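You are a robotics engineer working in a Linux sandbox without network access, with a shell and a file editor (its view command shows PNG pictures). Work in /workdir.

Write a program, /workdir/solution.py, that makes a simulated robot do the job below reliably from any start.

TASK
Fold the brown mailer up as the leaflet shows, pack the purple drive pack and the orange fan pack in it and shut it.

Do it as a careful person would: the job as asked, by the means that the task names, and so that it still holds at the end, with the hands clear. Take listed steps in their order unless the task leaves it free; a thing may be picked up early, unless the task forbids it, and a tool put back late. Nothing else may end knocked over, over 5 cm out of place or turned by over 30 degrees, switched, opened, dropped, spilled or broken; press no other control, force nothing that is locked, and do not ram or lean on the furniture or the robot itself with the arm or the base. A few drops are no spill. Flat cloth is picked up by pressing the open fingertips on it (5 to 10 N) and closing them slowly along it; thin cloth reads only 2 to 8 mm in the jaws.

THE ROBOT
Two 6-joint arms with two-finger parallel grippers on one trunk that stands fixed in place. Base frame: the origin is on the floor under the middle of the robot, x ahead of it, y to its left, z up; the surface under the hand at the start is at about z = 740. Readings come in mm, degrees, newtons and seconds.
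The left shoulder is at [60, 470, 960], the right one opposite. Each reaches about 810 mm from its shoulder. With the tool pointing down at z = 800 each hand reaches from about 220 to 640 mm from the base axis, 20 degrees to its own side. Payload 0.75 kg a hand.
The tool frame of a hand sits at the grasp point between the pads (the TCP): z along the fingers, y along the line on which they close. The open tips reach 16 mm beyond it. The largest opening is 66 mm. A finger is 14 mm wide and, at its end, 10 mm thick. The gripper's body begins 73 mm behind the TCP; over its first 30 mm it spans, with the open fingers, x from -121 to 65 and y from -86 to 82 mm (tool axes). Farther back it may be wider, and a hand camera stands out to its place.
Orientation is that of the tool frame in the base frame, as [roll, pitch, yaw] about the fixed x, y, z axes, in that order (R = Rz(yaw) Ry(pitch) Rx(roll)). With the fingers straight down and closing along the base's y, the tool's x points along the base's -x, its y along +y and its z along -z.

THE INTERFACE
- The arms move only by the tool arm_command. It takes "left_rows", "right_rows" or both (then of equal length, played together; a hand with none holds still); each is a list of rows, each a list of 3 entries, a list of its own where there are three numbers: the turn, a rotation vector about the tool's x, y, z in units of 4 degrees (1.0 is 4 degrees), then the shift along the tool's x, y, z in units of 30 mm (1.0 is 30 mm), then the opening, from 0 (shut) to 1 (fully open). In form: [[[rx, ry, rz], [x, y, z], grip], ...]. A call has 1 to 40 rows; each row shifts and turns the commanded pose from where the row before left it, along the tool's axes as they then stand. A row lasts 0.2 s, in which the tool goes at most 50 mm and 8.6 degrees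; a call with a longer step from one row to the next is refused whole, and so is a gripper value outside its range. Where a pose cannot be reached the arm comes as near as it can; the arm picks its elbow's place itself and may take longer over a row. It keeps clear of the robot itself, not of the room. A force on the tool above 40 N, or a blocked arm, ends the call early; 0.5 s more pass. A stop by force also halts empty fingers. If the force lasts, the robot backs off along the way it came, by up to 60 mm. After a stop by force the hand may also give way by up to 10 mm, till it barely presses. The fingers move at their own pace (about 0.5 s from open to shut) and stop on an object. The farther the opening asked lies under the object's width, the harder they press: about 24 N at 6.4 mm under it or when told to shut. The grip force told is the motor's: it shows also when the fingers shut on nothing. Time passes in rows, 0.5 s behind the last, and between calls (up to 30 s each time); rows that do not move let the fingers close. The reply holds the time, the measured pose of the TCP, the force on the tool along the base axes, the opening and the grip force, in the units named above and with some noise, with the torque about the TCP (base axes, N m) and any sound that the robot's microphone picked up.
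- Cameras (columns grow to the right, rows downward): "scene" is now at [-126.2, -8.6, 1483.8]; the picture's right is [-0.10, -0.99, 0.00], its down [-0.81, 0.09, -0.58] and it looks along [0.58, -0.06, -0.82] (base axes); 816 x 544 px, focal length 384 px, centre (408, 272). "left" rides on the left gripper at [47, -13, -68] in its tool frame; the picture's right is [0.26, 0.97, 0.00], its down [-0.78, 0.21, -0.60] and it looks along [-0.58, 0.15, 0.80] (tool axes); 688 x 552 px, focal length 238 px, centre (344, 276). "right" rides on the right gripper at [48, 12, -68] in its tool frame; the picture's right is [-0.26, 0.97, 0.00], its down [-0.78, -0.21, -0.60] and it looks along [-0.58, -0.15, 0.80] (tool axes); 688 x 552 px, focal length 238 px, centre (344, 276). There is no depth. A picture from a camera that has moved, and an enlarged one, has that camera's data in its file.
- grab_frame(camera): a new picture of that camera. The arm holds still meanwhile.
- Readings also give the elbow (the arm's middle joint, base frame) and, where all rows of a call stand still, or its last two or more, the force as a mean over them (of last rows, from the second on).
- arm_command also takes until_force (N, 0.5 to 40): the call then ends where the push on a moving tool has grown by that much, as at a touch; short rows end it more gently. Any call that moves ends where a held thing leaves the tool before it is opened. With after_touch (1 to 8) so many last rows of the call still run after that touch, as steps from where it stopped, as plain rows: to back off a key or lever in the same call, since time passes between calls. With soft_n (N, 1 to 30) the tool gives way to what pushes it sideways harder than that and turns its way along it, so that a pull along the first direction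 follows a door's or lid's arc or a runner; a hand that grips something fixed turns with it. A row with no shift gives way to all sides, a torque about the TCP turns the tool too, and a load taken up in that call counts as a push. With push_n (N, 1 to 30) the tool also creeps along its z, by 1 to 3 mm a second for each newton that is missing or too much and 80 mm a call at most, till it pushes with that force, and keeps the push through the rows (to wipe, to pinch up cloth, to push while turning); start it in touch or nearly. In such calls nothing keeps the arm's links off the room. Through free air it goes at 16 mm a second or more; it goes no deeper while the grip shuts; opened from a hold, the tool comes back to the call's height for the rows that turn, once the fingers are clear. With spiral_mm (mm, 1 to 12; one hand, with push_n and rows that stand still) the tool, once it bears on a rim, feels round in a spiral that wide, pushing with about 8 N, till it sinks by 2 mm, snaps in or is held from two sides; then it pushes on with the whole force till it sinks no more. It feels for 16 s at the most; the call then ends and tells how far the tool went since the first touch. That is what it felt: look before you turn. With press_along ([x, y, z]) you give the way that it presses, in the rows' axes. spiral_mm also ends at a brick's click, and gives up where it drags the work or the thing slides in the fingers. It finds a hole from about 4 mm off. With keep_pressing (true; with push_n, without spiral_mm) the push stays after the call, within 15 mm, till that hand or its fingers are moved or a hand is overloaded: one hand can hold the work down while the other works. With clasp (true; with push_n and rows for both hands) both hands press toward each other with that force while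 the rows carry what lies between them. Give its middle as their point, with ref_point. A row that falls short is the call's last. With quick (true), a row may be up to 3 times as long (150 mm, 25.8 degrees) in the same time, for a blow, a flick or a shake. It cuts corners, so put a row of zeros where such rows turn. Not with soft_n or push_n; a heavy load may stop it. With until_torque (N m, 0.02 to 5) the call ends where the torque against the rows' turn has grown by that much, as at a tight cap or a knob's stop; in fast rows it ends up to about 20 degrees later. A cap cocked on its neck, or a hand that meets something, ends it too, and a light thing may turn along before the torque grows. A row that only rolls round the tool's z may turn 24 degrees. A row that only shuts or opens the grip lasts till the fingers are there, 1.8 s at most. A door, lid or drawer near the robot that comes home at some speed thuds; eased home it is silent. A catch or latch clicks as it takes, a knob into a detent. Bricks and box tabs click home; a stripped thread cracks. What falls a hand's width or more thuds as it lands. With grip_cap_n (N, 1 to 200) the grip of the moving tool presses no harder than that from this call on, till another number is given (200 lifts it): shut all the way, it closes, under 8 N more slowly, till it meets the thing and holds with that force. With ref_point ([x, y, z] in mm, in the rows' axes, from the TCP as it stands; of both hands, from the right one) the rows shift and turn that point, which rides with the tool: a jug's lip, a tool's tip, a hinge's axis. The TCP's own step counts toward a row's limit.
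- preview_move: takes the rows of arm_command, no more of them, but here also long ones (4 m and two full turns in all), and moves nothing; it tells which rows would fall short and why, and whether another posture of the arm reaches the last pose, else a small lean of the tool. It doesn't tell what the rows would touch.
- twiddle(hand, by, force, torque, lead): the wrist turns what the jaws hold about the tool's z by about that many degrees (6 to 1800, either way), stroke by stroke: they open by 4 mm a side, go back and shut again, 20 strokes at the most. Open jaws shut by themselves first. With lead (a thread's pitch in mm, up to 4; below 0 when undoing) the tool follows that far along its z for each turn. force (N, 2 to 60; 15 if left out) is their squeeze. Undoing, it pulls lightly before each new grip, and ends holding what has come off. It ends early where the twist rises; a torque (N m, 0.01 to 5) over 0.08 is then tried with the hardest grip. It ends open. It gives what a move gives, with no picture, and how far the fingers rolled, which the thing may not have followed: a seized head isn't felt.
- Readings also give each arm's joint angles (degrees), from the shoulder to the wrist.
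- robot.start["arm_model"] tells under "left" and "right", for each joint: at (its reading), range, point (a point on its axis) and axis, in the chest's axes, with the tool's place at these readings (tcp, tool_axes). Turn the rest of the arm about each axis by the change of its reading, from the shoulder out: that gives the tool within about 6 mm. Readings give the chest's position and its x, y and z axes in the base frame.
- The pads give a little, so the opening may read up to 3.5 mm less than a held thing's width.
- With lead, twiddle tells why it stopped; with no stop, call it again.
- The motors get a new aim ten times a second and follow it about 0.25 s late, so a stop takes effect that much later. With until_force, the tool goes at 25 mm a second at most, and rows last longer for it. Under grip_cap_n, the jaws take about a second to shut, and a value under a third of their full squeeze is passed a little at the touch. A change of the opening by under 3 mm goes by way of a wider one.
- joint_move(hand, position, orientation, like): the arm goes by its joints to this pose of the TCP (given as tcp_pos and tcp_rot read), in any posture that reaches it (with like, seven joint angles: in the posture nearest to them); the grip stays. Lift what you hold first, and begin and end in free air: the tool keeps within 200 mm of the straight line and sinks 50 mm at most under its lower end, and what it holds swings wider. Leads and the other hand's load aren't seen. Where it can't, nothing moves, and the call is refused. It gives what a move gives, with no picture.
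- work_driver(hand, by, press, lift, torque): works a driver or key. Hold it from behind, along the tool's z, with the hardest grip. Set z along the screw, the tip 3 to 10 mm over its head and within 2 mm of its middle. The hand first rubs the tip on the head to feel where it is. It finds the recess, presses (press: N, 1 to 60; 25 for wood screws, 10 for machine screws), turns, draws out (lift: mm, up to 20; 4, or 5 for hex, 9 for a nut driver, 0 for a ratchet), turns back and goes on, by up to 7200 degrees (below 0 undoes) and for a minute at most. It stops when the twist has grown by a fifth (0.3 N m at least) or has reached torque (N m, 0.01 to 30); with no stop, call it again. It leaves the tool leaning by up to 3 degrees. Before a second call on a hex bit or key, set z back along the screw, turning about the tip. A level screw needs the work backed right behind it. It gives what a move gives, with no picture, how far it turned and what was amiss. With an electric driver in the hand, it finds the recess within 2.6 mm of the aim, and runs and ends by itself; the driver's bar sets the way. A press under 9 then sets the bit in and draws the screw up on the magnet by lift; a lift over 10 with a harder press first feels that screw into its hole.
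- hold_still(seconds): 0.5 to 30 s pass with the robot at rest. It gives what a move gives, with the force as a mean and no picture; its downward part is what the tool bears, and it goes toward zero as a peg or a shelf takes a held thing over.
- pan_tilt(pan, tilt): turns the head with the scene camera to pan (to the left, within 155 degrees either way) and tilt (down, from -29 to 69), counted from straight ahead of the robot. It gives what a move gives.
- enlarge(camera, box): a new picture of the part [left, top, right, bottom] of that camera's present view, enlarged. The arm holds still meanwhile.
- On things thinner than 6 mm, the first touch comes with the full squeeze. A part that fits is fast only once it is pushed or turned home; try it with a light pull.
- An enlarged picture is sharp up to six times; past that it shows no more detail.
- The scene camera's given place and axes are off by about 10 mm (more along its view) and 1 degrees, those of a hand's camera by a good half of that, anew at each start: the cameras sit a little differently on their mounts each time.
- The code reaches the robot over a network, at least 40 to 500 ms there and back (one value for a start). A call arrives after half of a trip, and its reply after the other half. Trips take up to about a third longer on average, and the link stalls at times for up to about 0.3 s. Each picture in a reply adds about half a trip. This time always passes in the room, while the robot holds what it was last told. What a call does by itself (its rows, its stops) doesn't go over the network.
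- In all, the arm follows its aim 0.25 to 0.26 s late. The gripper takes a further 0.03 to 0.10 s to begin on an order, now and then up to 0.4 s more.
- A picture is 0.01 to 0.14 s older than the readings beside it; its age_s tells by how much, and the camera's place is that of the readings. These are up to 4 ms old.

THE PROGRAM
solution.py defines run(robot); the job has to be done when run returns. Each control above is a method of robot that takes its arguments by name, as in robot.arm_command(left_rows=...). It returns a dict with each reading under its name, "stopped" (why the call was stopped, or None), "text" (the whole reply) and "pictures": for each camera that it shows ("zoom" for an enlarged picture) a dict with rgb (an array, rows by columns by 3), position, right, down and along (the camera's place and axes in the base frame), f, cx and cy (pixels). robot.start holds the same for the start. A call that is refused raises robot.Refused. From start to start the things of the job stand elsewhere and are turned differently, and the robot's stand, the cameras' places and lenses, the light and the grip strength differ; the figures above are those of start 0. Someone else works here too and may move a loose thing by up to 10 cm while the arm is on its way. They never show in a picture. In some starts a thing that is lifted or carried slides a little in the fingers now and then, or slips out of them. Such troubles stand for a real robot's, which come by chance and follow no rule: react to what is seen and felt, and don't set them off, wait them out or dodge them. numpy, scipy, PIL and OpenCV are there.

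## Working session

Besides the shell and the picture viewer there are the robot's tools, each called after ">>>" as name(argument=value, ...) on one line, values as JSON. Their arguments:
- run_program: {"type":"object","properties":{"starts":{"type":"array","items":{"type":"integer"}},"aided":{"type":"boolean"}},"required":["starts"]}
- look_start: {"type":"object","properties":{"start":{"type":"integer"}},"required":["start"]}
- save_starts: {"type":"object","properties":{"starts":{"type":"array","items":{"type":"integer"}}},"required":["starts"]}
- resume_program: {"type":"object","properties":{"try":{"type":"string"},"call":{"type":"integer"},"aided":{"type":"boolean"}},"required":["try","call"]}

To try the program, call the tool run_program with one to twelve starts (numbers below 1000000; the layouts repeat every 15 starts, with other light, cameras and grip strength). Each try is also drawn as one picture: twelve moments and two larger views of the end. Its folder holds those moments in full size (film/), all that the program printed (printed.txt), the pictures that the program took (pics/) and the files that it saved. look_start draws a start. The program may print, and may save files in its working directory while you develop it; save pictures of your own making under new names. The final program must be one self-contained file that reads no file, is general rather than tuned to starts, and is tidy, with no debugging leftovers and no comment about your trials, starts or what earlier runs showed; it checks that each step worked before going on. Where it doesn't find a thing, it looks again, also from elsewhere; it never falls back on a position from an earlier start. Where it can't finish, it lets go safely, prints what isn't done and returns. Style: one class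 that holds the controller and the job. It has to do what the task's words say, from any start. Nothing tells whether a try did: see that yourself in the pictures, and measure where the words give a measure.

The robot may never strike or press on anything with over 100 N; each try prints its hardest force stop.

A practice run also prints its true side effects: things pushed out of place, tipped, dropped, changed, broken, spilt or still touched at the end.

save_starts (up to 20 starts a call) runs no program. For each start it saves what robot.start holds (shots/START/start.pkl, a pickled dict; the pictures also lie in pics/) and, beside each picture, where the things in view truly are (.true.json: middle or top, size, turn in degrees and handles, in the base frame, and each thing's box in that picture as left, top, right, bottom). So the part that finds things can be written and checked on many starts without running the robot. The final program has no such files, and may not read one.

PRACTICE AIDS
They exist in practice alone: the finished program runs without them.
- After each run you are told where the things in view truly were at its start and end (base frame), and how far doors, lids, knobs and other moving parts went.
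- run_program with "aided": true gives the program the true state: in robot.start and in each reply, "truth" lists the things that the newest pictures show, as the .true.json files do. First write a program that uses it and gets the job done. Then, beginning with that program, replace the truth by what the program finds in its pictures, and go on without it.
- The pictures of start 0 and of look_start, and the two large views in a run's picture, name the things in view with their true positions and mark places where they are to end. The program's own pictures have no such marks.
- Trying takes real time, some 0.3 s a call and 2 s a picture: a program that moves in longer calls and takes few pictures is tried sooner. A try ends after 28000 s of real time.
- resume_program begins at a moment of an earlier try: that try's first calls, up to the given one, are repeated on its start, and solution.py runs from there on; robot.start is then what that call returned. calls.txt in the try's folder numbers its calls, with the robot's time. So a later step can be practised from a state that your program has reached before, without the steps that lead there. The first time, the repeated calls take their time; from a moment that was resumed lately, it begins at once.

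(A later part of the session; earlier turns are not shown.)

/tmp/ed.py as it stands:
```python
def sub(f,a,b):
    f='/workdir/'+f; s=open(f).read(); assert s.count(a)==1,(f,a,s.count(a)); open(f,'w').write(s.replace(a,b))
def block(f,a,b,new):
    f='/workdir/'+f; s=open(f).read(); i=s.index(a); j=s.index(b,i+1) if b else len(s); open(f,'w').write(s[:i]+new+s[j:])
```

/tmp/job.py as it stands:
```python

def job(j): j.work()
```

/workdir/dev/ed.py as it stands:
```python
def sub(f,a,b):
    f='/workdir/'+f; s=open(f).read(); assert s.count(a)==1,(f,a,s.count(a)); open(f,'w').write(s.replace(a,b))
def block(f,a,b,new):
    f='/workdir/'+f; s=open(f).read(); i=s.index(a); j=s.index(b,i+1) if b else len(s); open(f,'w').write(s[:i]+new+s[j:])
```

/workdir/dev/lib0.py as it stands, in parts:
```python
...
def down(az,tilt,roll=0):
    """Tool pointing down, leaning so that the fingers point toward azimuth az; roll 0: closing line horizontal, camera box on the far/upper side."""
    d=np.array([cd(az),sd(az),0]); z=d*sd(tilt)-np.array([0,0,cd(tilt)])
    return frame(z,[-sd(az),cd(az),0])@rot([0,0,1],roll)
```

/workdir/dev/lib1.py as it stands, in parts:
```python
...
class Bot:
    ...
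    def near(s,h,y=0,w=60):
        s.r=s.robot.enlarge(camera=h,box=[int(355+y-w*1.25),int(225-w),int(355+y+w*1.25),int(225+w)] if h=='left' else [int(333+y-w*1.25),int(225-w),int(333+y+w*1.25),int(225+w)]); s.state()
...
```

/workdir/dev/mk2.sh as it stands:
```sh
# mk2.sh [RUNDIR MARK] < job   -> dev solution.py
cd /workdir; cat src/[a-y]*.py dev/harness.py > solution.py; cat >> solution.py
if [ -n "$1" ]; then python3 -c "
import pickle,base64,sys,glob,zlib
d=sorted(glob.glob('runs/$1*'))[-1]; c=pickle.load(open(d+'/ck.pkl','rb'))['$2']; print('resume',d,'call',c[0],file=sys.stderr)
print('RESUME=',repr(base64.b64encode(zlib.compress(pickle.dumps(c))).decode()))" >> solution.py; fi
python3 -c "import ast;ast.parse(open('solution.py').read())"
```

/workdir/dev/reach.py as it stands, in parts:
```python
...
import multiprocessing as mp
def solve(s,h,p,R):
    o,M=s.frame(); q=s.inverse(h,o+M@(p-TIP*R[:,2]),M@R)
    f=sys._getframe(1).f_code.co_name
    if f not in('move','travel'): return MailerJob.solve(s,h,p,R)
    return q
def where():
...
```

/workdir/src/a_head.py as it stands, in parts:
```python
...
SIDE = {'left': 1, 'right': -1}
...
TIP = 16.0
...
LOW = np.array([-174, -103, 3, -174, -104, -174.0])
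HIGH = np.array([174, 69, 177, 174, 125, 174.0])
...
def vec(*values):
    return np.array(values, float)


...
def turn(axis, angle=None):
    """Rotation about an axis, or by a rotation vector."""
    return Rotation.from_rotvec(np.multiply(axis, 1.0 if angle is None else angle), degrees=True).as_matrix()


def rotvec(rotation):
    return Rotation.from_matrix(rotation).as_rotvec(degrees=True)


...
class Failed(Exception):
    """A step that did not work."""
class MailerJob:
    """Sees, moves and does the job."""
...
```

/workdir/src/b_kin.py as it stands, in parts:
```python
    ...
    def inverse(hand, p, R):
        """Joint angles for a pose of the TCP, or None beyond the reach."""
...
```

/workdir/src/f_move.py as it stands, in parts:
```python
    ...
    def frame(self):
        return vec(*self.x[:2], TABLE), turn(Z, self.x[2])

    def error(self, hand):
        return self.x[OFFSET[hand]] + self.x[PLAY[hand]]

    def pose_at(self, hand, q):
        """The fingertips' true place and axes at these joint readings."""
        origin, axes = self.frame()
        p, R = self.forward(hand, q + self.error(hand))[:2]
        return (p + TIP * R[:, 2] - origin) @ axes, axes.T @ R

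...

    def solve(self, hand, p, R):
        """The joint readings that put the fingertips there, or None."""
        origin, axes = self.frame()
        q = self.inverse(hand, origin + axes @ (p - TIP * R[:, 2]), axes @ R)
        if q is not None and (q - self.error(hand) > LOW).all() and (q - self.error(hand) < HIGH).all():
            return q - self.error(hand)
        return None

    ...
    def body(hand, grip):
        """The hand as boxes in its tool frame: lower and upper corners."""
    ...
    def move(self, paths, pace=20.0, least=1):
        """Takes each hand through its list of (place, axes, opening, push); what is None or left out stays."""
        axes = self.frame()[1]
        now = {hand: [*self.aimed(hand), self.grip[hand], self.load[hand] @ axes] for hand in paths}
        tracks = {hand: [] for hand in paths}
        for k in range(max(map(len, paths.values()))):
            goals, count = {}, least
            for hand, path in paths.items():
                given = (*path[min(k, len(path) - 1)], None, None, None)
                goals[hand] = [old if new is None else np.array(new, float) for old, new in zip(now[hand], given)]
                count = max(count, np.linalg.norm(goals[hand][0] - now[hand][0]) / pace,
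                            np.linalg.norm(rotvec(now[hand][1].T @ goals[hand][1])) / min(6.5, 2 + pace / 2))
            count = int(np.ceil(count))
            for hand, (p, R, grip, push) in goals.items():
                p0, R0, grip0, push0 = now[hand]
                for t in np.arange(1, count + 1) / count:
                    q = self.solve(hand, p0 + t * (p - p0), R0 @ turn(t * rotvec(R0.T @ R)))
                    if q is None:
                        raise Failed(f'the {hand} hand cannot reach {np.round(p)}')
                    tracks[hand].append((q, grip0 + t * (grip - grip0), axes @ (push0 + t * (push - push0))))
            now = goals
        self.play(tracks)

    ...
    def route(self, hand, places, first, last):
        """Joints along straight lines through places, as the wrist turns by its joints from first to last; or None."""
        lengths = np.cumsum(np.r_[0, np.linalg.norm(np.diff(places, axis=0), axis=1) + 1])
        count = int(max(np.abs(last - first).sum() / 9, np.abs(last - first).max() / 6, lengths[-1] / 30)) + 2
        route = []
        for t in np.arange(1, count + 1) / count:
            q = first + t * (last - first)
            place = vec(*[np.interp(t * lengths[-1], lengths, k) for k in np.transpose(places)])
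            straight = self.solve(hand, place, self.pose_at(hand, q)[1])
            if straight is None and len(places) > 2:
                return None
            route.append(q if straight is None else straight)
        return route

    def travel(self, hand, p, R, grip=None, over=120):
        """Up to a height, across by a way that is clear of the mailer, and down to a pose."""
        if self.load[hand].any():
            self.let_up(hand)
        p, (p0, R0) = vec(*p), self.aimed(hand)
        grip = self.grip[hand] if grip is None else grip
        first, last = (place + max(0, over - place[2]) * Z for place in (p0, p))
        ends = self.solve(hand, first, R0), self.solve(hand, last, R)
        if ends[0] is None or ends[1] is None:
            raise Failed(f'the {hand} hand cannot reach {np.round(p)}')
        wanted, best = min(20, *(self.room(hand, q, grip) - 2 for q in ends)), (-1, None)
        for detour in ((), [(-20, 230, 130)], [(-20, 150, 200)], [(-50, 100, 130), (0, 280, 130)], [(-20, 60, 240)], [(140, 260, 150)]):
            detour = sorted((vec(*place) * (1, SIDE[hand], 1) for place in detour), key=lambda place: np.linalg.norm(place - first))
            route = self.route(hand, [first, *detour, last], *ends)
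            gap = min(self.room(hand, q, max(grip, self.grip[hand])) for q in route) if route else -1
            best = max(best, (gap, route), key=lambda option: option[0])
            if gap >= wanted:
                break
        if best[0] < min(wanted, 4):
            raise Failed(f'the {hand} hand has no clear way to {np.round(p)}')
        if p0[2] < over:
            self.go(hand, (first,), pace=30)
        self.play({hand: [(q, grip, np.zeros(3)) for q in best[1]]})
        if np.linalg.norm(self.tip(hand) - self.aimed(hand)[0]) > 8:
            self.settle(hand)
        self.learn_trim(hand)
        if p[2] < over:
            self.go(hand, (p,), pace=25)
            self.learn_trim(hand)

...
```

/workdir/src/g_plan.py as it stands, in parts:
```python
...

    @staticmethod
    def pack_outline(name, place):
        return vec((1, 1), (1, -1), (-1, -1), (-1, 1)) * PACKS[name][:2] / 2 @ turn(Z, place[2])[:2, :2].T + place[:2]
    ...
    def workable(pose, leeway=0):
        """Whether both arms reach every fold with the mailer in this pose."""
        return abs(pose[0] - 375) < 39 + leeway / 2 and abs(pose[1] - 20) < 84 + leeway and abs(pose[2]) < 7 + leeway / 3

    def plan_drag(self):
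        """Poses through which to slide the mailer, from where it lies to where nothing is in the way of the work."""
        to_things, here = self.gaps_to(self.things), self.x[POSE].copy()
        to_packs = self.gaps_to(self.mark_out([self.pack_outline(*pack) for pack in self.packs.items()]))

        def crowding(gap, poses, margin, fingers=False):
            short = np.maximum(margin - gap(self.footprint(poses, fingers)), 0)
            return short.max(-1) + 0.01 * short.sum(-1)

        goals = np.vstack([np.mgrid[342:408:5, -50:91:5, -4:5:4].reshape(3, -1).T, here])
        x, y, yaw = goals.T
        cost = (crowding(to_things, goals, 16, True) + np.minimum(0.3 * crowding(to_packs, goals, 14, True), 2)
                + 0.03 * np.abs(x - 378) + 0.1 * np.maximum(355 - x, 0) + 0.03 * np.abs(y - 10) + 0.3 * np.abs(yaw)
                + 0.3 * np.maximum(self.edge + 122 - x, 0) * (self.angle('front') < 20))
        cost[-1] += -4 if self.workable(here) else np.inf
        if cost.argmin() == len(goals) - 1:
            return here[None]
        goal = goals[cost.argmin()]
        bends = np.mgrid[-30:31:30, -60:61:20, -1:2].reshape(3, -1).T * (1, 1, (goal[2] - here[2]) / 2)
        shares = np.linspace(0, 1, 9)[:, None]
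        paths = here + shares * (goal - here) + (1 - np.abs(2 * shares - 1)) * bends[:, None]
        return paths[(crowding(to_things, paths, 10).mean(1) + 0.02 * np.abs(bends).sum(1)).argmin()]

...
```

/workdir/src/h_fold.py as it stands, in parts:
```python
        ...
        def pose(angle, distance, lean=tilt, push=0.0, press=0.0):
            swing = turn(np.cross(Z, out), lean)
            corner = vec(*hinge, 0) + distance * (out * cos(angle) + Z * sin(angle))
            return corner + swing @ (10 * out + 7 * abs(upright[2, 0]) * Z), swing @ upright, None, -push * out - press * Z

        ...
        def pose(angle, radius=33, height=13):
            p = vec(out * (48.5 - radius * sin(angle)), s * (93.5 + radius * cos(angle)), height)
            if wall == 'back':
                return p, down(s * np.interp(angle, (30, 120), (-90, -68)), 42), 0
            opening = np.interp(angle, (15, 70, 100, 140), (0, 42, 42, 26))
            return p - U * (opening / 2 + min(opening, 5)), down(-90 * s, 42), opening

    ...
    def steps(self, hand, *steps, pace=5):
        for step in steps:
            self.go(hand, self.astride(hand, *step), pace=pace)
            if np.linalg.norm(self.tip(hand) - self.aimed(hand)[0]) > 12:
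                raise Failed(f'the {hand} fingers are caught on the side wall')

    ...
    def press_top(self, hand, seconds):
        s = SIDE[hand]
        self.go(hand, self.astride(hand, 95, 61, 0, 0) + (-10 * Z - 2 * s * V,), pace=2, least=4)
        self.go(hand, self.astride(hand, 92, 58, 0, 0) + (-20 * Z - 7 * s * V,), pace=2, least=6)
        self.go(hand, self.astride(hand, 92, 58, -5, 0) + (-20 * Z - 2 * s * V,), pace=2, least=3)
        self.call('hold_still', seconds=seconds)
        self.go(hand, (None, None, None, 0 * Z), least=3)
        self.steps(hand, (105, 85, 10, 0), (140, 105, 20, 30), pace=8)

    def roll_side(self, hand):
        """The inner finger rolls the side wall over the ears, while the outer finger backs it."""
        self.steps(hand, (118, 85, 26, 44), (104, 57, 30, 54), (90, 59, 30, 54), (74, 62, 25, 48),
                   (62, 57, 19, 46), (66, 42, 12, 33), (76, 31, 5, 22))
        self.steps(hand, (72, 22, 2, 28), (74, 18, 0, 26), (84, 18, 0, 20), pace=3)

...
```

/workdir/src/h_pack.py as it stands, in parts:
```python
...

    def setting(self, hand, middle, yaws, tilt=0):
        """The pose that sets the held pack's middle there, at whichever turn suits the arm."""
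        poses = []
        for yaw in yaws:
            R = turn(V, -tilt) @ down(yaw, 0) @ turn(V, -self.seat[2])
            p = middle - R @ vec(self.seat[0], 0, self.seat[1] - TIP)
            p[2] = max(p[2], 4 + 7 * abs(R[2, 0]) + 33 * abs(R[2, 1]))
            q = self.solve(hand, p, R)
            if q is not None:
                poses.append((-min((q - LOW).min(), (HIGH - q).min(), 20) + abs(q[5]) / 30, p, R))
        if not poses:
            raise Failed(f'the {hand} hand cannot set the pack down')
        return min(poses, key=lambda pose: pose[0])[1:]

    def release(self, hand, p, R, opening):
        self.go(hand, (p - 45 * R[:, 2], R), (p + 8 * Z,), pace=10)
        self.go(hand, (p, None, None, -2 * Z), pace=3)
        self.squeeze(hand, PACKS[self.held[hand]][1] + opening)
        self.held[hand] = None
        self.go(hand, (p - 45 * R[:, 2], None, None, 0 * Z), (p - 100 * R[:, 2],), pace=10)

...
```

```bash
cd /workdir; cp -r src /tmp/src_bak7; cat > /tmp/e.py <<'E'
exec(open('/workdir/dev/ed.py').read())
block('src/f_move.py','    def solve(self','    @staticmethod\n    def body(','''    def solve(self, hand, p, R, near=None):
        """The joint readings that put the fingertips there, or None. On a way on from near, the roll may fall a little short."""
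        origin, axes = self.frame()
        q = self.inverse(hand, origin + axes @ (p - TIP * R[:, 2]), axes @ R)
        if q is None:
            return None
        q -= self.error(hand)
        if near is not None:
            roll = near[5] + (q[5] - near[5] + 180) % 360 - 180
            q[5] = roll - np.clip(roll - np.clip(roll, LOW[5], HIGH[5]), -10, 10)
        return q if (q >= LOW - 1e-6).all() and (q <= HIGH + 1e-6).all() else None

''')
sub('src/f_move.py','''                    q = self.solve(hand, p0 + t * (p - p0), R0 @ turn(t * rotvec(R0.T @ R)))
''','''                    near = tracks[hand][-1][0] if tracks[hand] else self.aim[hand]
                    q = self.solve(hand, p0 + t * (p - p0), R0 @ turn(t * rotvec(R0.T @ R)), near)
''')
sub('src/f_move.py','straight = self.solve(hand, place, self.pose_at(hand, q)[1])','straight = self.solve(hand, place, self.pose_at(hand, q)[1], q)')
sub('src/f_move.py','ends = self.solve(hand, first, R0), self.solve(hand, last, R)','ends = self.solve(hand, first, R0, self.aim[hand]), self.solve(hand, last, R)')
sub('src/h_fold.py','''        self.steps(hand, (105, 85, 10, 0), (140, 105, 20, 30), pace=8)
''','''        self.steps(hand, (90, 67, 0, 0))
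''')
sub('src/h_fold.py','''        self.steps(hand, (118, 85, 26, 44), (104, 57, 30, 54), (90, 59, 30, 54), (74, 62, 25, 48),
                   (62, 57, 19, 46), (66, 42, 12, 33), (76, 31, 5, 22))
''','''        self.steps(hand, (86, 68, 5, 66), (86, 59, 22, 62), (78, 59, 22, 46), (62, 57, 19, 46), (66, 42, 12, 33), (76, 31, 5, 22))
''')
block('src/h_pack.py','    def setting(','    def release(','''    def setting(self, hand, middle, yaws, tilt=0):
        """The pose that sets the held pack's middle there, at whichever turn and lean suit the arm."""
        poses = []
        for yaw in yaws:
            for lean in (0, 4, 8):
                R = turn(U, -SIDE[hand] * lean) @ turn(V, -tilt) @ down(yaw, 0) @ turn(V, -self.seat[2])
                p = middle - R @ vec(self.seat[0], 0, self.seat[1] - TIP)
                p[2] = max(p[2], 4 + 7 * abs(R[2, 0]) + 33 * abs(R[2, 1]))
                q = self.solve(hand, p, R)
                if q is not None:
                    poses.append((3 * lean - min((q - LOW).min(), (HIGH - q).min(), 20) + abs(q[5]) / 30, p, R))
        if not poses:
            raise Failed(f'the {hand} hand cannot set the pack down')
        return min(poses, key=lambda pose: pose[0])[1:]

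''')
sub('src/g_plan.py','''        return abs(pose[0] - 375) < 39 + leeway / 2 and abs(pose[1] - 20) < 84 + leeway and abs(pose[2]) < 7 + leeway / 3
''','''        x, y, yaw = pose[:3]
        return (abs(x - 375) < 39 + leeway / 2 and abs(y - 20) < 84 + leeway and abs(yaw) < 7 + leeway / 3
                and np.hypot(x - 60, 470 + abs(y)) < 648 + leeway)
''')
sub('src/g_plan.py','''+ 0.3 * np.abs(yaw)
''','''+ 0.3 * np.abs(yaw)
                + 2 * np.maximum(np.hypot(x - 60, 470 + np.abs(y)) - 636, 0)
''')
sub('dev/reach.py','''def solve(s,h,p,R):
    o,M=s.frame(); q=s.inverse(h,o+M@(p-TIP*R[:,2]),M@R)
    f=sys._getframe(1).f_code.co_name
    if f not in('move','travel'): return MailerJob.solve(s,h,p,R)
''','''def solve(s,h,p,R,near=None):
    o,M=s.frame(); q=s.inverse(h,o+M@(p-TIP*R[:,2]),M@R)
    f=sys._getframe(1).f_code.co_name
    if f not in('move','travel'): return MailerJob.solve(s,h,p,R,near)
    if q is not None and near is not None: q[5]=near[5]+(q[5]-near[5]+180)%360-180
''')
E
python3 /tmp/e.py; bash dev/mk2.sh < /tmp/job.py; time python3 dev/reach.py 342,90,4 342,104,-7 375,95,7 375,95,-7 414,72,7 414,72,-7 414,-64,-7 414,-64,7 336,-64,7 336,-64,-7 | grep -v "^The mailer"
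```

```text
(342, 90, 4)  raise_back:1160 l q5 -3; fold_ear:1211 l plat -1; raise_side:1240 l q4 -2
(342, 104, -7)  fold_ear:1211 r plat -10; fold_ear:1212 r q4 -4; raise_side:1241 l q5 -3; roll_side:1256 l q5 -6; tuck_in:1501 l q4 -2
(375, 95, 7)  raise_back:1160 l q5 -1; raise_side:1240 l q4 -1
(375, 95, -7)  fold_ear:1212 r q4 -2; raise_side:1241 l q5 -1; roll_side:1256 l q5 -3; tuck_in:1501 l q4 -2
(414, 72, 7)  lift_lid:1120 r q1 -4; let_up:779 r q1 -4; fold_wing:1454 r q1 -1
(414, 72, -7)  tuck_in:1501 l q4 -1
(414, -64, -7)  lift_lid:1120 l q1 -2; let_up:779 l q1 -2; release:1368 l q1 -1; fold_wing:1454 l q1 -1
(414, -64, 7)  
(336, -64, 7)  lift_lid:1130 l plat -4; lift_lid:1120 l q4 -4; let_up:779 l plat -4; let_up:779 l q4 -4; fold_ear:1212 l plat -13; raise_side:1234 l plat -6
(336, -64, -7)  raise_back:1160 r q5 -6; fold_ear:1212 r plat -13; raise_side:1234 r plat -6; raise_side:1240 r q4 -3
real	0m50.907s
user	1m30.780s
sys	0m7.080s
```

```bash
cd /workdir; cat > /tmp/e.py <<'E'
exec(open('/workdir/dev/ed.py').read())
sub('src/g_plan.py','''        return (abs(x - 375) < 39 + leeway / 2 and abs(y - 20) < 84 + leeway and abs(yaw) < 7 + leeway / 3
                and np.hypot(x - 60, 470 + abs(y)) < 648 + leeway)
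''','''        return (334 + 1.5 * abs(yaw) - leeway / 2 < x < 414 + leeway and abs(y - 20) < 84 + leeway
                and abs(yaw) < 7 + leeway / 3 and np.hypot(x - 60, 470 + abs(y)) < 648 + leeway)
''')
E
python3 /tmp/e.py; bash dev/mk2.sh < /tmp/job.py
```

```text
(no output)
```

>>> run_program(starts=[0,14,3,4,9,11], aided=true)

```text
start 0: the program ran to its end; ended at 1328 s after 468 calls; force stops 0; side effects: return box front is still touched; picture: runs/051_start0/film.png
truly, at the start (base frame, mm): brown mailer middle [398.0, 115.0, 741.0], turned -60.0 degrees; purple drive pack middle [505.0, 321.0, 750.0], turned -168.0 degrees; brown mailer inside top [402.0, 117.0, 742.0], turned -60.0 degrees; orange fan pack middle [310.0, -160.0, 748.0], turned 126.0 degrees; brown mailer right front ear middle [391.0, -22.0, 741.0], turned to -0.0 degrees (shut 90.0, open 0.0); brown mailer front wall middle [332.0, 77.0, 741.0], turned to -0.0 degrees (shut 90.0, open 0.0); blue processor pack middle [395.0, -180.0, 748.0], turned -94.0 degrees; brown mailer right outer wall middle [460.0, 7.0, 741.0], turned to -0.0 degrees (shut 90.0, open 0.0); brown mailer right wall top middle [475.0, -19.0, 741.0], turned to -0.0 degrees (shut 90.0, open 0.0); brown mailer right inner wall middle [490.0, -45.0, 741.0], turned to -0.0 degrees (shut 90.0, open 0.0); brown mailer left front ear middle [277.0, 176.0, 741.0], turned to -0.0 degrees (shut 90.0, open 0.0); black adapter pack middle [473.0, -166.0, 748.0], turned -85.0 degrees; brown mailer left wall top middle [322.0, 248.0, 741.0], turned to 0.0 degrees (shut 90.0, open 0.0); brown mailer left outer wall middle [337.0, 222.0, 741.0], turned to -0.0 degrees (shut 90.0, open 0.0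); brown mailer left inner wall middle [307.0, 274.0, 741.0], turned to 0.0 degrees (shut 90.0, open 0.0); brown mailer left back ear middle [406.0, 251.0, 741.0], turned to 0.0 degrees (shut 90.0, open 0.0)
truly, at the end (base frame, mm): brown mailer middle [380.0, -429.0, 927.0], turned -180.0 degrees; purple drive pack middle [577.0, 447.0, 748.0], turned 151.0 degrees; brown mailer inside top [380.0, -433.0, 928.0], turned -180.0 degrees; orange fan pack middle [333.0, -419.0, 938.0], turned 176.0 degrees; brown mailer front wall middle [380.0, -382.0, 957.0], turned to 91.2 degrees (shut 90.0, open 0.0); brown mailer right front ear middle [286.0, -403.0, 956.0], turned to 89.4 degrees (shut 90.0, open 0.0); brown mailer right wall top middle [287.0, -431.0, 985.0], turned to 90.8 degrees (shut 90.0, open 0.0); brown mailer right inner wall middle [289.0, -430.0, 958.0], turned to 88.4 degrees (shut 90.0, open 0.0); brown mailer right outer wall middle [284.0, -430.0, 957.0], turned to 89.5 degrees (shut 90.0, open 0.0); brown mailer right back ear middle [287.0, -460.0, 956.0], turned to 89.4 degrees (shut 90.0, open 0.0); brown mailer back wall middle [380.0, -480.0, 954.0], turned to 85.5 degrees (shut 90.0, open 0.0); brown mailer lid middle [382.0, -506.0, 1023.0], turned to -22.5 degrees (shut 90.0, open 0.0); brown mailer right lid wing middle [274.0, -508.0, 1025.0], turned to -0.3 degrees (shut 90.0, open 0.0); brown mailer left wall top middle [474.0, -430.0, 982.0], turned to 89.6 degrees (shut 90.0, open 0.0); brown mailer left outer wall middle [476.0, -429.0, 954.0], turned to 89.5 degrees (shut 90.0, open 0.0); brown mailer left back ear middle [474.0, -459.0, 953.0], turned to 89.4 degrees (shut 90.0, open 0.0)
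truly, parts that move: brown mailer right front ear turns from 90 (shut) to 0 (open) degrees: -0 at the start, -27.7 to 138.9 on the way, 89.4 at the end; brown mailer front wall turns from 90 (shut) to 0 (open) degrees: -0 at the start, -0.1 to 149.7 on the way, 91.2 at the end; brown mailer right outer wall turns from 90 (shut) to 0 (open) degrees: -0 at the start, -0 to 89.8 on the way, 89.5 at the end; brown mailer right wall top turns from 90 (shut) to 0 (open) degrees: -0 at the start, -0 to 97.1 on the way, 90.8 at the end; brown mailer right inner wall turns from 90 (shut) to 0 (open) degrees: -0 at the start, -0 to 107.7 on the way, 88.4 at the end; brown mailer left front ear turns from 90 (shut) to 0 (open) degrees: -0 at the start, -27.7 to 144.3 on the way, 89.4 at the end; brown mailer left wall top turns from 90 (shut) to 0 (open) degrees: 0 at the start, 0 to 99.1 on the way, 89.6 at the end; brown mailer left outer wall turns from 90 (shut) to 0 (open) degrees: -0 at the start, -0 to 90.9 on the way, 89.5 at the end
Not done: packing; folding the wings and the tuck; shutting the lid. Stopped because the mailer was not found.

start 14: the program ran to its end; ended at 1365 s after 467 calls; force stops 0; side effects: none; picture: runs/051_start14/film.png
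truly, at the start (base frame, mm): brown mailer middle [291.0, 47.0, 741.0], turned -126.0 degrees; purple drive pack middle [486.0, 275.0, 748.0], turned -27.0 degrees; brown mailer inside top [294.0, 45.0, 742.0], turned -126.0 degrees; orange fan pack middle [272.0, -300.0, 748.0], turned -11.0 degrees; brown mailer right lid wing middle [351.0, -130.0, 741.0], turned to 0.0 degrees (shut 90.0, open 0.0); brown mailer right back ear middle [284.0, -89.0, 741.0], turned to 0.0 degrees (shut 90.0, open 0.0); brown mailer lid middle [414.0, -42.0, 741.0], turned to -0.0 degrees (shut 90.0, open 0.0); brown mailer back wall middle [353.0, 2.0, 741.0], turned to -0.0 degrees (shut 90.0, open 0.0); brown mailer right outer wall middle [218.0, -53.0, 741.0], turned to -0.0 degrees (shut 90.0, open 0.0); brown mailer left inner wall middle [399.0, 196.0, 741.0], turned to -0.0 degrees (shut 90.0, open 0.0); brown mailer right wall top middle [200.0, -77.0, 741.0], turned to -0.0 degrees (shut 90.0, open 0.0); brown mailer left wall top middle [382.0, 172.0, 741.0], turned to -0.0 degrees (shut 90.0, open 0.0); brown mailer left front ear middle [298.0, 184.0, 741.0], turned to -0.0 degrees (shut 90.0, open 0.0); brown mailer left outer wall middle [364.0, 147.0, 741.0], turned to -0.0 degrees (shut 90.0, open 0.0); brown mailer tuck flap middle [472.0, -85.0, 741.0], turned to -0.0 degrees (shut 90.0, open 0.0); brown mailer right inner wall middle [183.0, -101.0, 741.0], turned to -0.0 degrees (shut 90.0, open 0.0)
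truly, at the end (base frame, mm): brown mailer middle [346.0, 18.0, 741.0], turned -89.0 degrees; thumb nut middle [336.0, -427.0, 766.0], turned -90.0 degrees; thumb nut middle [336.0, -463.0, 766.0], turned -90.0 degrees; thumb nut middle [336.0, -499.0, 766.0], turned -90.0 degrees; blue processor pack middle [368.0, -323.0, 748.0], turned -97.0 degrees; white fan plug middle [428.0, -440.0, 758.0], turned -90.0 degrees; thumb nut middle [336.0, -535.0, 766.0], turned -90.0 degrees; green memory pack middle [266.0, 266.0, 748.0], turned 31.0 degrees; fan lead middle [496.0, -465.0, 759.0]; finned heatsink middle [436.0, -555.0, 758.0], turned -94.0 degrees; new processor middle [336.0, -592.0, 758.0], turned -87.0 degrees; brown mailer left wall top middle [345.0, 112.0, 797.0], turned to 88.7 degrees (shut 90.0, open 0.0); brown mailer left outer wall middle [345.0, 114.0, 769.0], turned to 89.5 degrees (shut 90.0, open 0.0); brown mailer left front ear middle [314.0, 111.0, 770.0], turned to 89.4 degrees (shut 90.0, open 0.0); brown mailer left inner wall middle [345.0, 109.0, 770.0], turned to 90.6 degrees (shut 90.0, open 0.0); brown mailer left lid wing middle [344.0, 104.0, 775.0], turned to 93.0 degrees (shut 90.0, open 0.0)
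truly, parts that move: brown mailer right lid wing turns from 90 (shut) to 0 (open) degrees: 0 at the start, -7.2 to 155.5 on the way, 92.3 at the end; brown mailer right back ear turns from 90 (shut) to 0 (open) degrees: 0 at the start, -1 to 154.6 on the way, 89.4 at the end; brown mailer lid turns from 90 (shut) to 0 (open) degrees: -0 at the start, -42.2 to 91.2 on the way, 90.8 at the end; brown mailer back wall turns from 90 (shut) to 0 (open) degrees: -0 at the start, -0.1 to 144.3 on the way, 91.4 at the end; brown mailer right outer wall turns from 90 (shut) to 0 (open) degrees: -0 at the start, -0 to 90.6 on the way, 89.5 at the end; brown mailer left inner wall turns from 90 (shut) to 0 (open) degrees: -0 at the start, -0 to 107.5 on the way, 90.6 at the end; brown mailer right wall top turns from 90 (shut) to 0 (open) degrees: -0 at the start, -0 to 91.2 on the way, 88 at the end; brown mailer left wall top turns from 90 (shut) to 0 (open) degrees: -0 at the start, -0 to 99.4 on the way, 88.7 at the end
The mailer is folded, packed and shut.

start 3: the program ran to its end; ended at 1609 s after 540 calls; force stops 2, the hardest at 40 N; side effects: none; picture: runs/051_start3/film.png
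truly, at the start (base frame, mm): brown mailer middle [366.0, -50.0, 741.0], turned -93.0 degrees; purple drive pack middle [660.0, 277.0, 748.0], turned 158.0 degrees; brown mailer inside top [370.0, -50.0, 742.0], turned -93.0 degrees; orange fan pack middle [354.0, -324.0, 748.0], turned 33.0 degrees; brown mailer right inner wall middle [355.0, -234.0, 741.0], turned to -0.0 degrees (shut 90.0, open 0.0); brown mailer right wall top middle [357.0, -204.0, 741.0], turned to -0.0 degrees (shut 90.0, open 0.0); black adapter pack middle [475.0, -244.0, 748.0], turned -115.0 degrees; brown mailer right outer wall middle [359.0, -174.0, 741.0], turned to -0.0 degrees (shut 90.0, open 0.0); brown mailer right back ear middle [434.0, -169.0, 741.0], turned to 0.0 degrees (shut 90.0, open 0.0); brown mailer right front ear middle [285.0, -160.0, 741.0], turned to -0.0 degrees (shut 90.0, open 0.0); brown mailer right lid wing middle [512.0, -167.0, 741.0], turned to 0.0 degrees (shut 90.0, open 0.0); blue processor pack middle [479.0, -361.0, 748.0], turned -91.0 degrees; brown mailer back wall middle [442.0, -55.0, 741.0], turned to -0.0 degrees (shut 90.0, open 0.0); brown mailer lid middle [518.0, -59.0, 741.0], turned to -0.0 degrees (shut 90.0, open 0.0); brown mailer front wall middle [290.0, -46.0, 741.0], turned to 0.0 degrees (shut 90.0, open 0.0); thumb nut middle [436.0, -477.0, 766.0], turned -90.0 degrees
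truly, at the end (base frame, mm): brown mailer middle [428.0, -41.0, 741.0], turned -94.0 degrees; purple drive pack middle [435.0, -14.0, 750.0], turned 86.0 degrees; brown mailer inside top [432.0, -41.0, 742.0], turned -94.0 degrees; orange fan pack middle [429.0, -98.0, 750.0], turned 85.0 degrees; thumb nut middle [436.0, -477.0, 766.0], turned -90.0 degrees; thumb nut middle [436.0, -513.0, 766.0], turned -90.0 degrees; blue processor pack middle [479.0, -361.0, 748.0], turned -91.0 degrees; thumb nut middle [436.0, -549.0, 766.0], turned -90.0 degrees; green memory pack middle [430.0, 268.0, 748.0], turned 29.0 degrees; thumb nut middle [436.0, -585.0, 766.0], turned -90.0 degrees; black adapter pack middle [479.0, -244.0, 748.0], turned -112.0 degrees; white fan plug middle [528.0, -490.0, 758.0], turned -90.0 degrees; brown mailer right wall top middle [421.0, -134.0, 797.0], turned to 88.7 degrees (shut 90.0, open 0.0); brown mailer right front ear middle [390.0, -132.0, 770.0], turned to 89.4 degrees (shut 90.0, open 0.0); brown mailer right outer wall middle [421.0, -136.0, 769.0], turned to 89.5 degrees (shut 90.0, open 0.0); brown mailer right inner wall middle [421.0, -131.0, 770.0], turned to 90.6 degrees (shut 90.0, open 0.0)
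truly, parts that move: brown mailer right inner wall turns from 90 (shut) to 0 (open) degrees: -0 at the start, -0.1 to 108 on the way, 90.6 at the end; brown mailer right wall top turns from 90 (shut) to 0 (open) degrees: -0 at the start, -0.1 to 96 on the way, 88.7 at the end; brown mailer right outer wall turns from 90 (shut) to 0 (open) degrees: -0 at the start, -0 to 89.8 on the way, 89.5 at the end; brown mailer right back ear turns from 90 (shut) to 0 (open) degrees: 0 at the start, -6.7 to 158.6 on the way, 89.3 at the end; brown mailer right front ear turns from 90 (shut) to 0 (open) degrees: -0 at the start, -40.8 to 144.1 on the way, 89.4 at the end; brown mailer right lid wing turns from 90 (shut) to 0 (open) degrees: 0 at the start, -23.7 to 157.2 on the way, 93.6 at the end; brown mailer back wall turns from 90 (shut) to 0 (open) degrees: -0 at the start, -0.1 to 143.6 on the way, 91.4 at the end; brown mailer lid turns from 90 (shut) to 0 (open) degrees: -0 at the start, -41.3 to 91.2 on the way, 90.8 at the end
The mailer is folded, packed and shut.

start 4: the program ran to its end; ended at 1483 s after 517 calls; force stops 0; side effects: none; picture: runs/051_start4/film.png
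truly, at the start (base frame, mm): brown mailer middle [321.0, 50.0, 741.0], turned -59.0 degrees; purple drive pack middle [455.0, 234.0, 750.0], turned -167.0 degrees; brown mailer inside top [324.0, 52.0, 742.0], turned -59.0 degrees; orange fan pack middle [280.0, -191.0, 748.0], turned 160.0 degrees; brown mailer left lid wing middle [397.0, 221.0, 741.0], turned to -0.0 degrees (shut 90.0, open 0.0); brown mailer left back ear middle [327.0, 187.0, 741.0], turned to 0.0 degrees (shut 90.0, open 0.0); brown mailer right front ear middle [315.0, -86.0, 741.0], turned to -0.0 degrees (shut 90.0, open 0.0); brown mailer back wall middle [387.0, 89.0, 741.0], turned to -0.0 degrees (shut 90.0, open 0.0); brown mailer right outer wall middle [384.0, -56.0, 741.0], turned to -0.0 degrees (shut 90.0, open 0.0); brown mailer lid middle [451.0, 128.0, 741.0], turned to -0.0 degrees (shut 90.0, open 0.0); brown mailer right wall top middle [399.0, -82.0, 741.0], turned to -0.0 degrees (shut 90.0, open 0.0); brown mailer right inner wall middle [415.0, -108.0, 741.0], turned to -0.0 degrees (shut 90.0, open 0.0); brown mailer left outer wall middle [257.0, 157.0, 741.0], turned to 0.0 degrees (shut 90.0, open 0.0); brown mailer left wall top middle [242.0, 183.0, 741.0], turned to -0.0 degrees (shut 90.0, open 0.0); brown mailer tuck flap middle [514.0, 165.0, 741.0], turned to -0.0 degrees (shut 90.0, open 0.0); brown mailer left inner wall middle [227.0, 209.0, 741.0], turned to -0.0 degrees (shut 90.0, open 0.0)
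truly, at the end (base frame, mm): brown mailer middle [355.0, 33.0, 741.0], turned -78.0 degrees; purple drive pack middle [355.0, 66.0, 750.0], turned 102.0 degrees; orange fan pack middle [372.0, -21.0, 750.0], turned -168.0 degrees; thumb nut middle [336.0, -427.0, 766.0], turned -90.0 degrees; thumb nut middle [336.0, -463.0, 766.0], turned -90.0 degrees; thumb nut middle [336.0, -499.0, 766.0], turned -90.0 degrees; white fan plug middle [428.0, -440.0, 758.0], turned -90.0 degrees; blue processor pack middle [364.0, -303.0, 748.0], turned -116.0 degrees; green memory pack middle [265.0, 310.0, 748.0], turned 2.0 degrees; thumb nut middle [336.0, -535.0, 766.0], turned -90.0 degrees; fan lead middle [496.0, -465.0, 759.0]; finned heatsink middle [436.0, -555.0, 758.0], turned -94.0 degrees; new processor middle [336.0, -592.0, 758.0], turned -87.0 degrees; brown mailer left wall top middle [336.0, 125.0, 797.0], turned to 89.0 degrees (shut 90.0, open 0.0); brown mailer left lid wing middle [333.0, 117.0, 808.0], turned to 92.1 degrees (shut 90.0, open 0.0); brown mailer left outer wall middle [335.0, 127.0, 769.0], turned to 89.5 degrees (shut 90.0, open 0.0)
truly, parts that move: brown mailer left lid wing turns from 90 (shut) to 0 (open) degrees: -0 at the start, -24.2 to 155.8 on the way, 92.1 at the end; brown mailer left back ear turns from 90 (shut) to 0 (open) degrees: 0 at the start, -11 to 157 on the way, 89.3 at the end; brown mailer right front ear turns from 90 (shut) to 0 (open) degrees: -0 at the start, -27.7 to 142 on the way, 89.4 at the end; brown mailer back wall turns from 90 (shut) to 0 (open) degrees: -0 at the start, -0 to 145.9 on the way, 91.4 at the end; brown mailer right outer wall turns from 90 (shut) to 0 (open) degrees: -0 at the start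, -0 to 90.5 on the way, 89.5 at the end; brown mailer lid turns from 90 (shut) to 0 (open) degrees: -0 at the start, -43.7 to 87 on the way, 53.7 at the end; brown mailer right wall top turns from 90 (shut) to 0 (open) degrees: -0 at the start, -0 to 96.3 on the way, 88.8 at the end; brown mailer right inner wall turns from 90 (shut) to 0 (open) degrees: -0 at the start, -0 to 108.6 on the way, 90.5 at the end
The mailer is folded, packed and shut.

start 9: the program ran to its end; ended at 964 s after 348 calls; force stops 0; side effects: return box is still touched; return box front is still touched; return box back is still touched; picture: runs/051_start9/film.png
truly, at the start (base frame, mm): brown mailer middle [379.0, 54.0, 741.0], turned -112.0 degrees; purple drive pack middle [608.0, 269.0, 748.0], turned 136.0 degrees; brown mailer inside top [383.0, 52.0, 742.0], turned -112.0 degrees; orange fan pack middle [352.0, -252.0, 748.0], turned -55.0 degrees; brown mailer right wall top middle [320.0, -89.0, 741.0], turned to -0.0 degrees (shut 90.0, open 0.0); brown mailer right inner wall middle [309.0, -116.0, 741.0], turned to -0.0 degrees (shut 90.0, open 0.0); brown mailer right outer wall middle [332.0, -61.0, 741.0], turned to -0.0 degrees (shut 90.0, open 0.0); brown mailer right back ear middle [404.0, -81.0, 741.0], turned to 0.0 degrees (shut 90.0, open 0.0); brown mailer right front ear middle [266.0, -24.0, 741.0], turned to -0.0 degrees (shut 90.0, open 0.0); brown mailer right lid wing middle [479.0, -105.0, 741.0], turned to 0.0 degrees (shut 90.0, open 0.0); blue processor pack middle [477.0, -211.0, 748.0], turned -106.0 degrees; brown mailer back wall middle [450.0, 24.0, 741.0], turned to -0.0 degrees (shut 90.0, open 0.0); brown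 mailer left front ear middle [354.0, 188.0, 741.0], turned to -0.0 degrees (shut 90.0, open 0.0); brown mailer left outer wall middle [426.0, 168.0, 741.0], turned to -0.0 degrees (shut 90.0, open 0.0); brown mailer left wall top middle [438.0, 196.0, 741.0], turned to -0.0 degrees (shut 90.0, open 0.0); brown mailer front wall middle [309.0, 83.0, 741.0], turned to 0.0 degrees (shut 90.0, open 0.0)
truly, at the end (base frame, mm): brown mailer middle [384.0, -382.0, 982.0], turned 180.0 degrees; purple drive pack middle [608.0, 269.0, 748.0], turned 136.0 degrees; brown mailer inside top [383.0, -386.0, 983.0], turned 180.0 degrees; orange fan pack middle [336.0, -388.0, 981.0], turned -90.0 degrees; brown mailer right inner wall middle [288.0, -385.0, 993.0], turned to 99.5 degrees (shut 90.0, open 0.0); brown mailer right outer wall middle [284.0, -385.0, 990.0], turned to 89.4 degrees (shut 90.0, open 0.0); brown mailer right back ear middle [287.0, -417.0, 988.0], turned to 89.6 degrees (shut 90.0, open 0.0); brown mailer right wall top middle [280.0, -388.0, 1018.0], turned to 79.6 degrees (shut 90.0, open 0.0); brown mailer right front ear middle [285.0, -353.0, 995.0], turned to 89.6 degrees (shut 90.0, open 0.0); brown mailer back wall middle [379.0, -438.0, 1004.0], turned to 80.6 degrees (shut 90.0, open 0.0); brown mailer front wall middle [377.0, -332.0, 1014.0], turned to 80.6 degrees (shut 90.0, open 0.0); brown mailer lid middle [366.0, -473.0, 1067.0], turned to -21.4 degrees (shut 90.0, open 0.0); brown mailer right lid wing middle [260.0, -474.0, 1046.0], turned to -0.1 degrees (shut 90.0, open 0.0); brown mailer left inner wall middle [467.0, -385.0, 1030.0], turned to 99.8 degrees (shut 90.0, open 0.0); brown mailer left outer wall middle [472.0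, -385.0, 1029.0], turned to 89.4 degrees (shut 90.0, open 0.0); brown mailer left back ear middle [470.0, -417.0, 1027.0], turned to 89.6 degrees (shut 90.0, open 0.0)
truly, parts that move: brown mailer right wall top turns from 90 (shut) to 0 (open) degrees: -0 at the start, -0 to 100.1 on the way, 79.6 at the end; brown mailer right inner wall turns from 90 (shut) to 0 (open) degrees: -0 at the start, -0 to 108 on the way, 99.5 at the end; brown mailer right outer wall turns from 90 (shut) to 0 (open) degrees: -0 at the start, -0 to 89.9 on the way, 89.4 at the end; brown mailer right back ear turns from 90 (shut) to 0 (open) degrees: 0 at the start, -1.1 to 164.9 on the way, 89.6 at the end; brown mailer right front ear turns from 90 (shut) to 0 (open) degrees: -0 at the start, -27.7 to 145.7 on the way, 89.6 at the end; brown mailer right lid wing turns from 90 (shut) to 0 (open) degrees: 0 at the start, -6.9 to 0.3 on the way, -0.1 at the end; brown mailer back wall turns from 90 (shut) to 0 (open) degrees: -0 at the start, -0.1 to 143.7 on the way, 80.6 at the end; brown mailer left front ear turns from 90 (shut) to 0 (open) degrees: -0 at the start, -27.7 to 145.3 on the way, 89.4 at the end
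Not done: packing; folding the wings and the tuck; shutting the lid. Stopped because the mailer was not found.

start 11: the program ran to its end; ended at 1341 s after 446 calls; force stops 0; side effects: none; picture: runs/051_start11/film.png
truly, at the start (base frame, mm): brown mailer middle [353.0, -73.0, 741.0], turned -62.0 degrees; purple drive pack middle [462.0, 273.0, 748.0], turned 13.0 degrees; brown mailer inside top [357.0, -72.0, 742.0], turned -62.0 degrees; orange fan pack middle [295.0, -309.0, 748.0], turned 138.0 degrees; brown mailer right front ear middle [340.0, -209.0, 741.0], turned to -0.0 degrees (shut 90.0, open 0.0); brown mailer right outer wall middle [411.0, -183.0, 741.0], turned to -0.0 degrees (shut 90.0, open 0.0); brown mailer right wall top middle [425.0, -210.0, 741.0], turned to -0.0 degrees (shut 90.0, open 0.0); brown mailer right inner wall middle [438.0, -236.0, 741.0], turned to -0.0 degrees (shut 90.0, open 0.0); blue processor pack middle [419.0, -332.0, 748.0], turned -97.0 degrees; brown mailer left back ear middle [366.0, 63.0, 741.0], turned to 0.0 degrees (shut 90.0, open 0.0); brown mailer left inner wall middle [268.0, 90.0, 741.0], turned to -0.0 degrees (shut 90.0, open 0.0); brown mailer left wall top middle [282.0, 63.0, 741.0], turned to -0.0 degrees (shut 90.0, open 0.0); brown mailer left outer wall middle [296.0, 36.0, 741.0], turned to -0.0 degrees (shut 90.0, open 0.0); brown mailer front wall middle [286.0, -109.0, 741.0], turned to 0.0 degrees (shut 90.0, open 0.0); brown mailer left lid wing middle [438.0, 93.0, 741.0], turned to 0.0 degrees (shut 90.0, open 0.0); brown mailer right back ear middle [472.0, -140.0, 741.0], turned to 0.0 degrees (shut 90.0, open 0.0)
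truly, at the end (base frame, mm): brown mailer middle [346.0, -16.0, 741.0], turned -93.0 degrees; purple drive pack middle [355.0, 5.0, 750.0], turned -92.0 degrees; thumb nut middle [386.0, -477.0, 766.0], turned -90.0 degrees; thumb nut middle [386.0, -513.0, 766.0], turned -90.0 degrees; blue processor pack middle [419.0, -332.0, 748.0], turned -97.0 degrees; green memory pack middle [310.0, 275.0, 748.0], turned -4.0 degrees; thumb nut middle [386.0, -549.0, 766.0], turned -90.0 degrees; white fan plug middle [478.0, -490.0, 758.0], turned -90.0 degrees; thumb nut middle [386.0, -585.0, 766.0], turned -90.0 degrees; fan lead middle [547.0, -514.0, 759.0]; brown mailer right wall top middle [342.0, -109.0, 797.0], turned to 88.5 degrees (shut 90.0, open 0.0); new processor middle [386.0, -642.0, 758.0], turned -87.0 degrees; finned heatsink middle [486.0, -605.0, 758.0], turned -94.0 degrees; brown mailer right lid wing middle [339.0, -102.0, 784.0], turned to 92.6 degrees (shut 90.0, open 0.0); brown mailer right outer wall middle [342.0, -112.0, 769.0], turned to 89.5 degrees (shut 90.0, open 0.0); brown mailer right front ear middle [311.0, -108.0, 770.0], turned to 89.4 degrees (shut 90.0, open 0.0)
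truly, parts that move: brown mailer right front ear turns from 90 (shut) to 0 (open) degrees: -0 at the start, -27.8 to 144.1 on the way, 89.4 at the end; brown mailer right outer wall turns from 90 (shut) to 0 (open) degrees: -0 at the start, -0.1 to 89.9 on the way, 89.5 at the end; brown mailer right wall top turns from 90 (shut) to 0 (open) degrees: -0 at the start, -0.1 to 96.2 on the way, 88.5 at the end; brown mailer right inner wall turns from 90 (shut) to 0 (open) degrees: -0 at the start, -0.1 to 108.4 on the way, 90.8 at the end; brown mailer left back ear turns from 90 (shut) to 0 (open) degrees: 0 at the start, -1.1 to 157.8 on the way, 89.5 at the end; brown mailer left inner wall turns from 90 (shut) to 0 (open) degrees: -0 at the start, -0 to 107.6 on the way, 90.8 at the end; brown mailer left wall top turns from 90 (shut) to 0 (open) degrees: -0 at the start, -0 to 96.6 on the way, 88.5 at the end; brown mailer left outer wall turns from 90 (shut) to 0 (open) degrees: -0 at the start, -0 to 90 on the way, 89.5 at the end
The mailer is folded, packed and shut.
```

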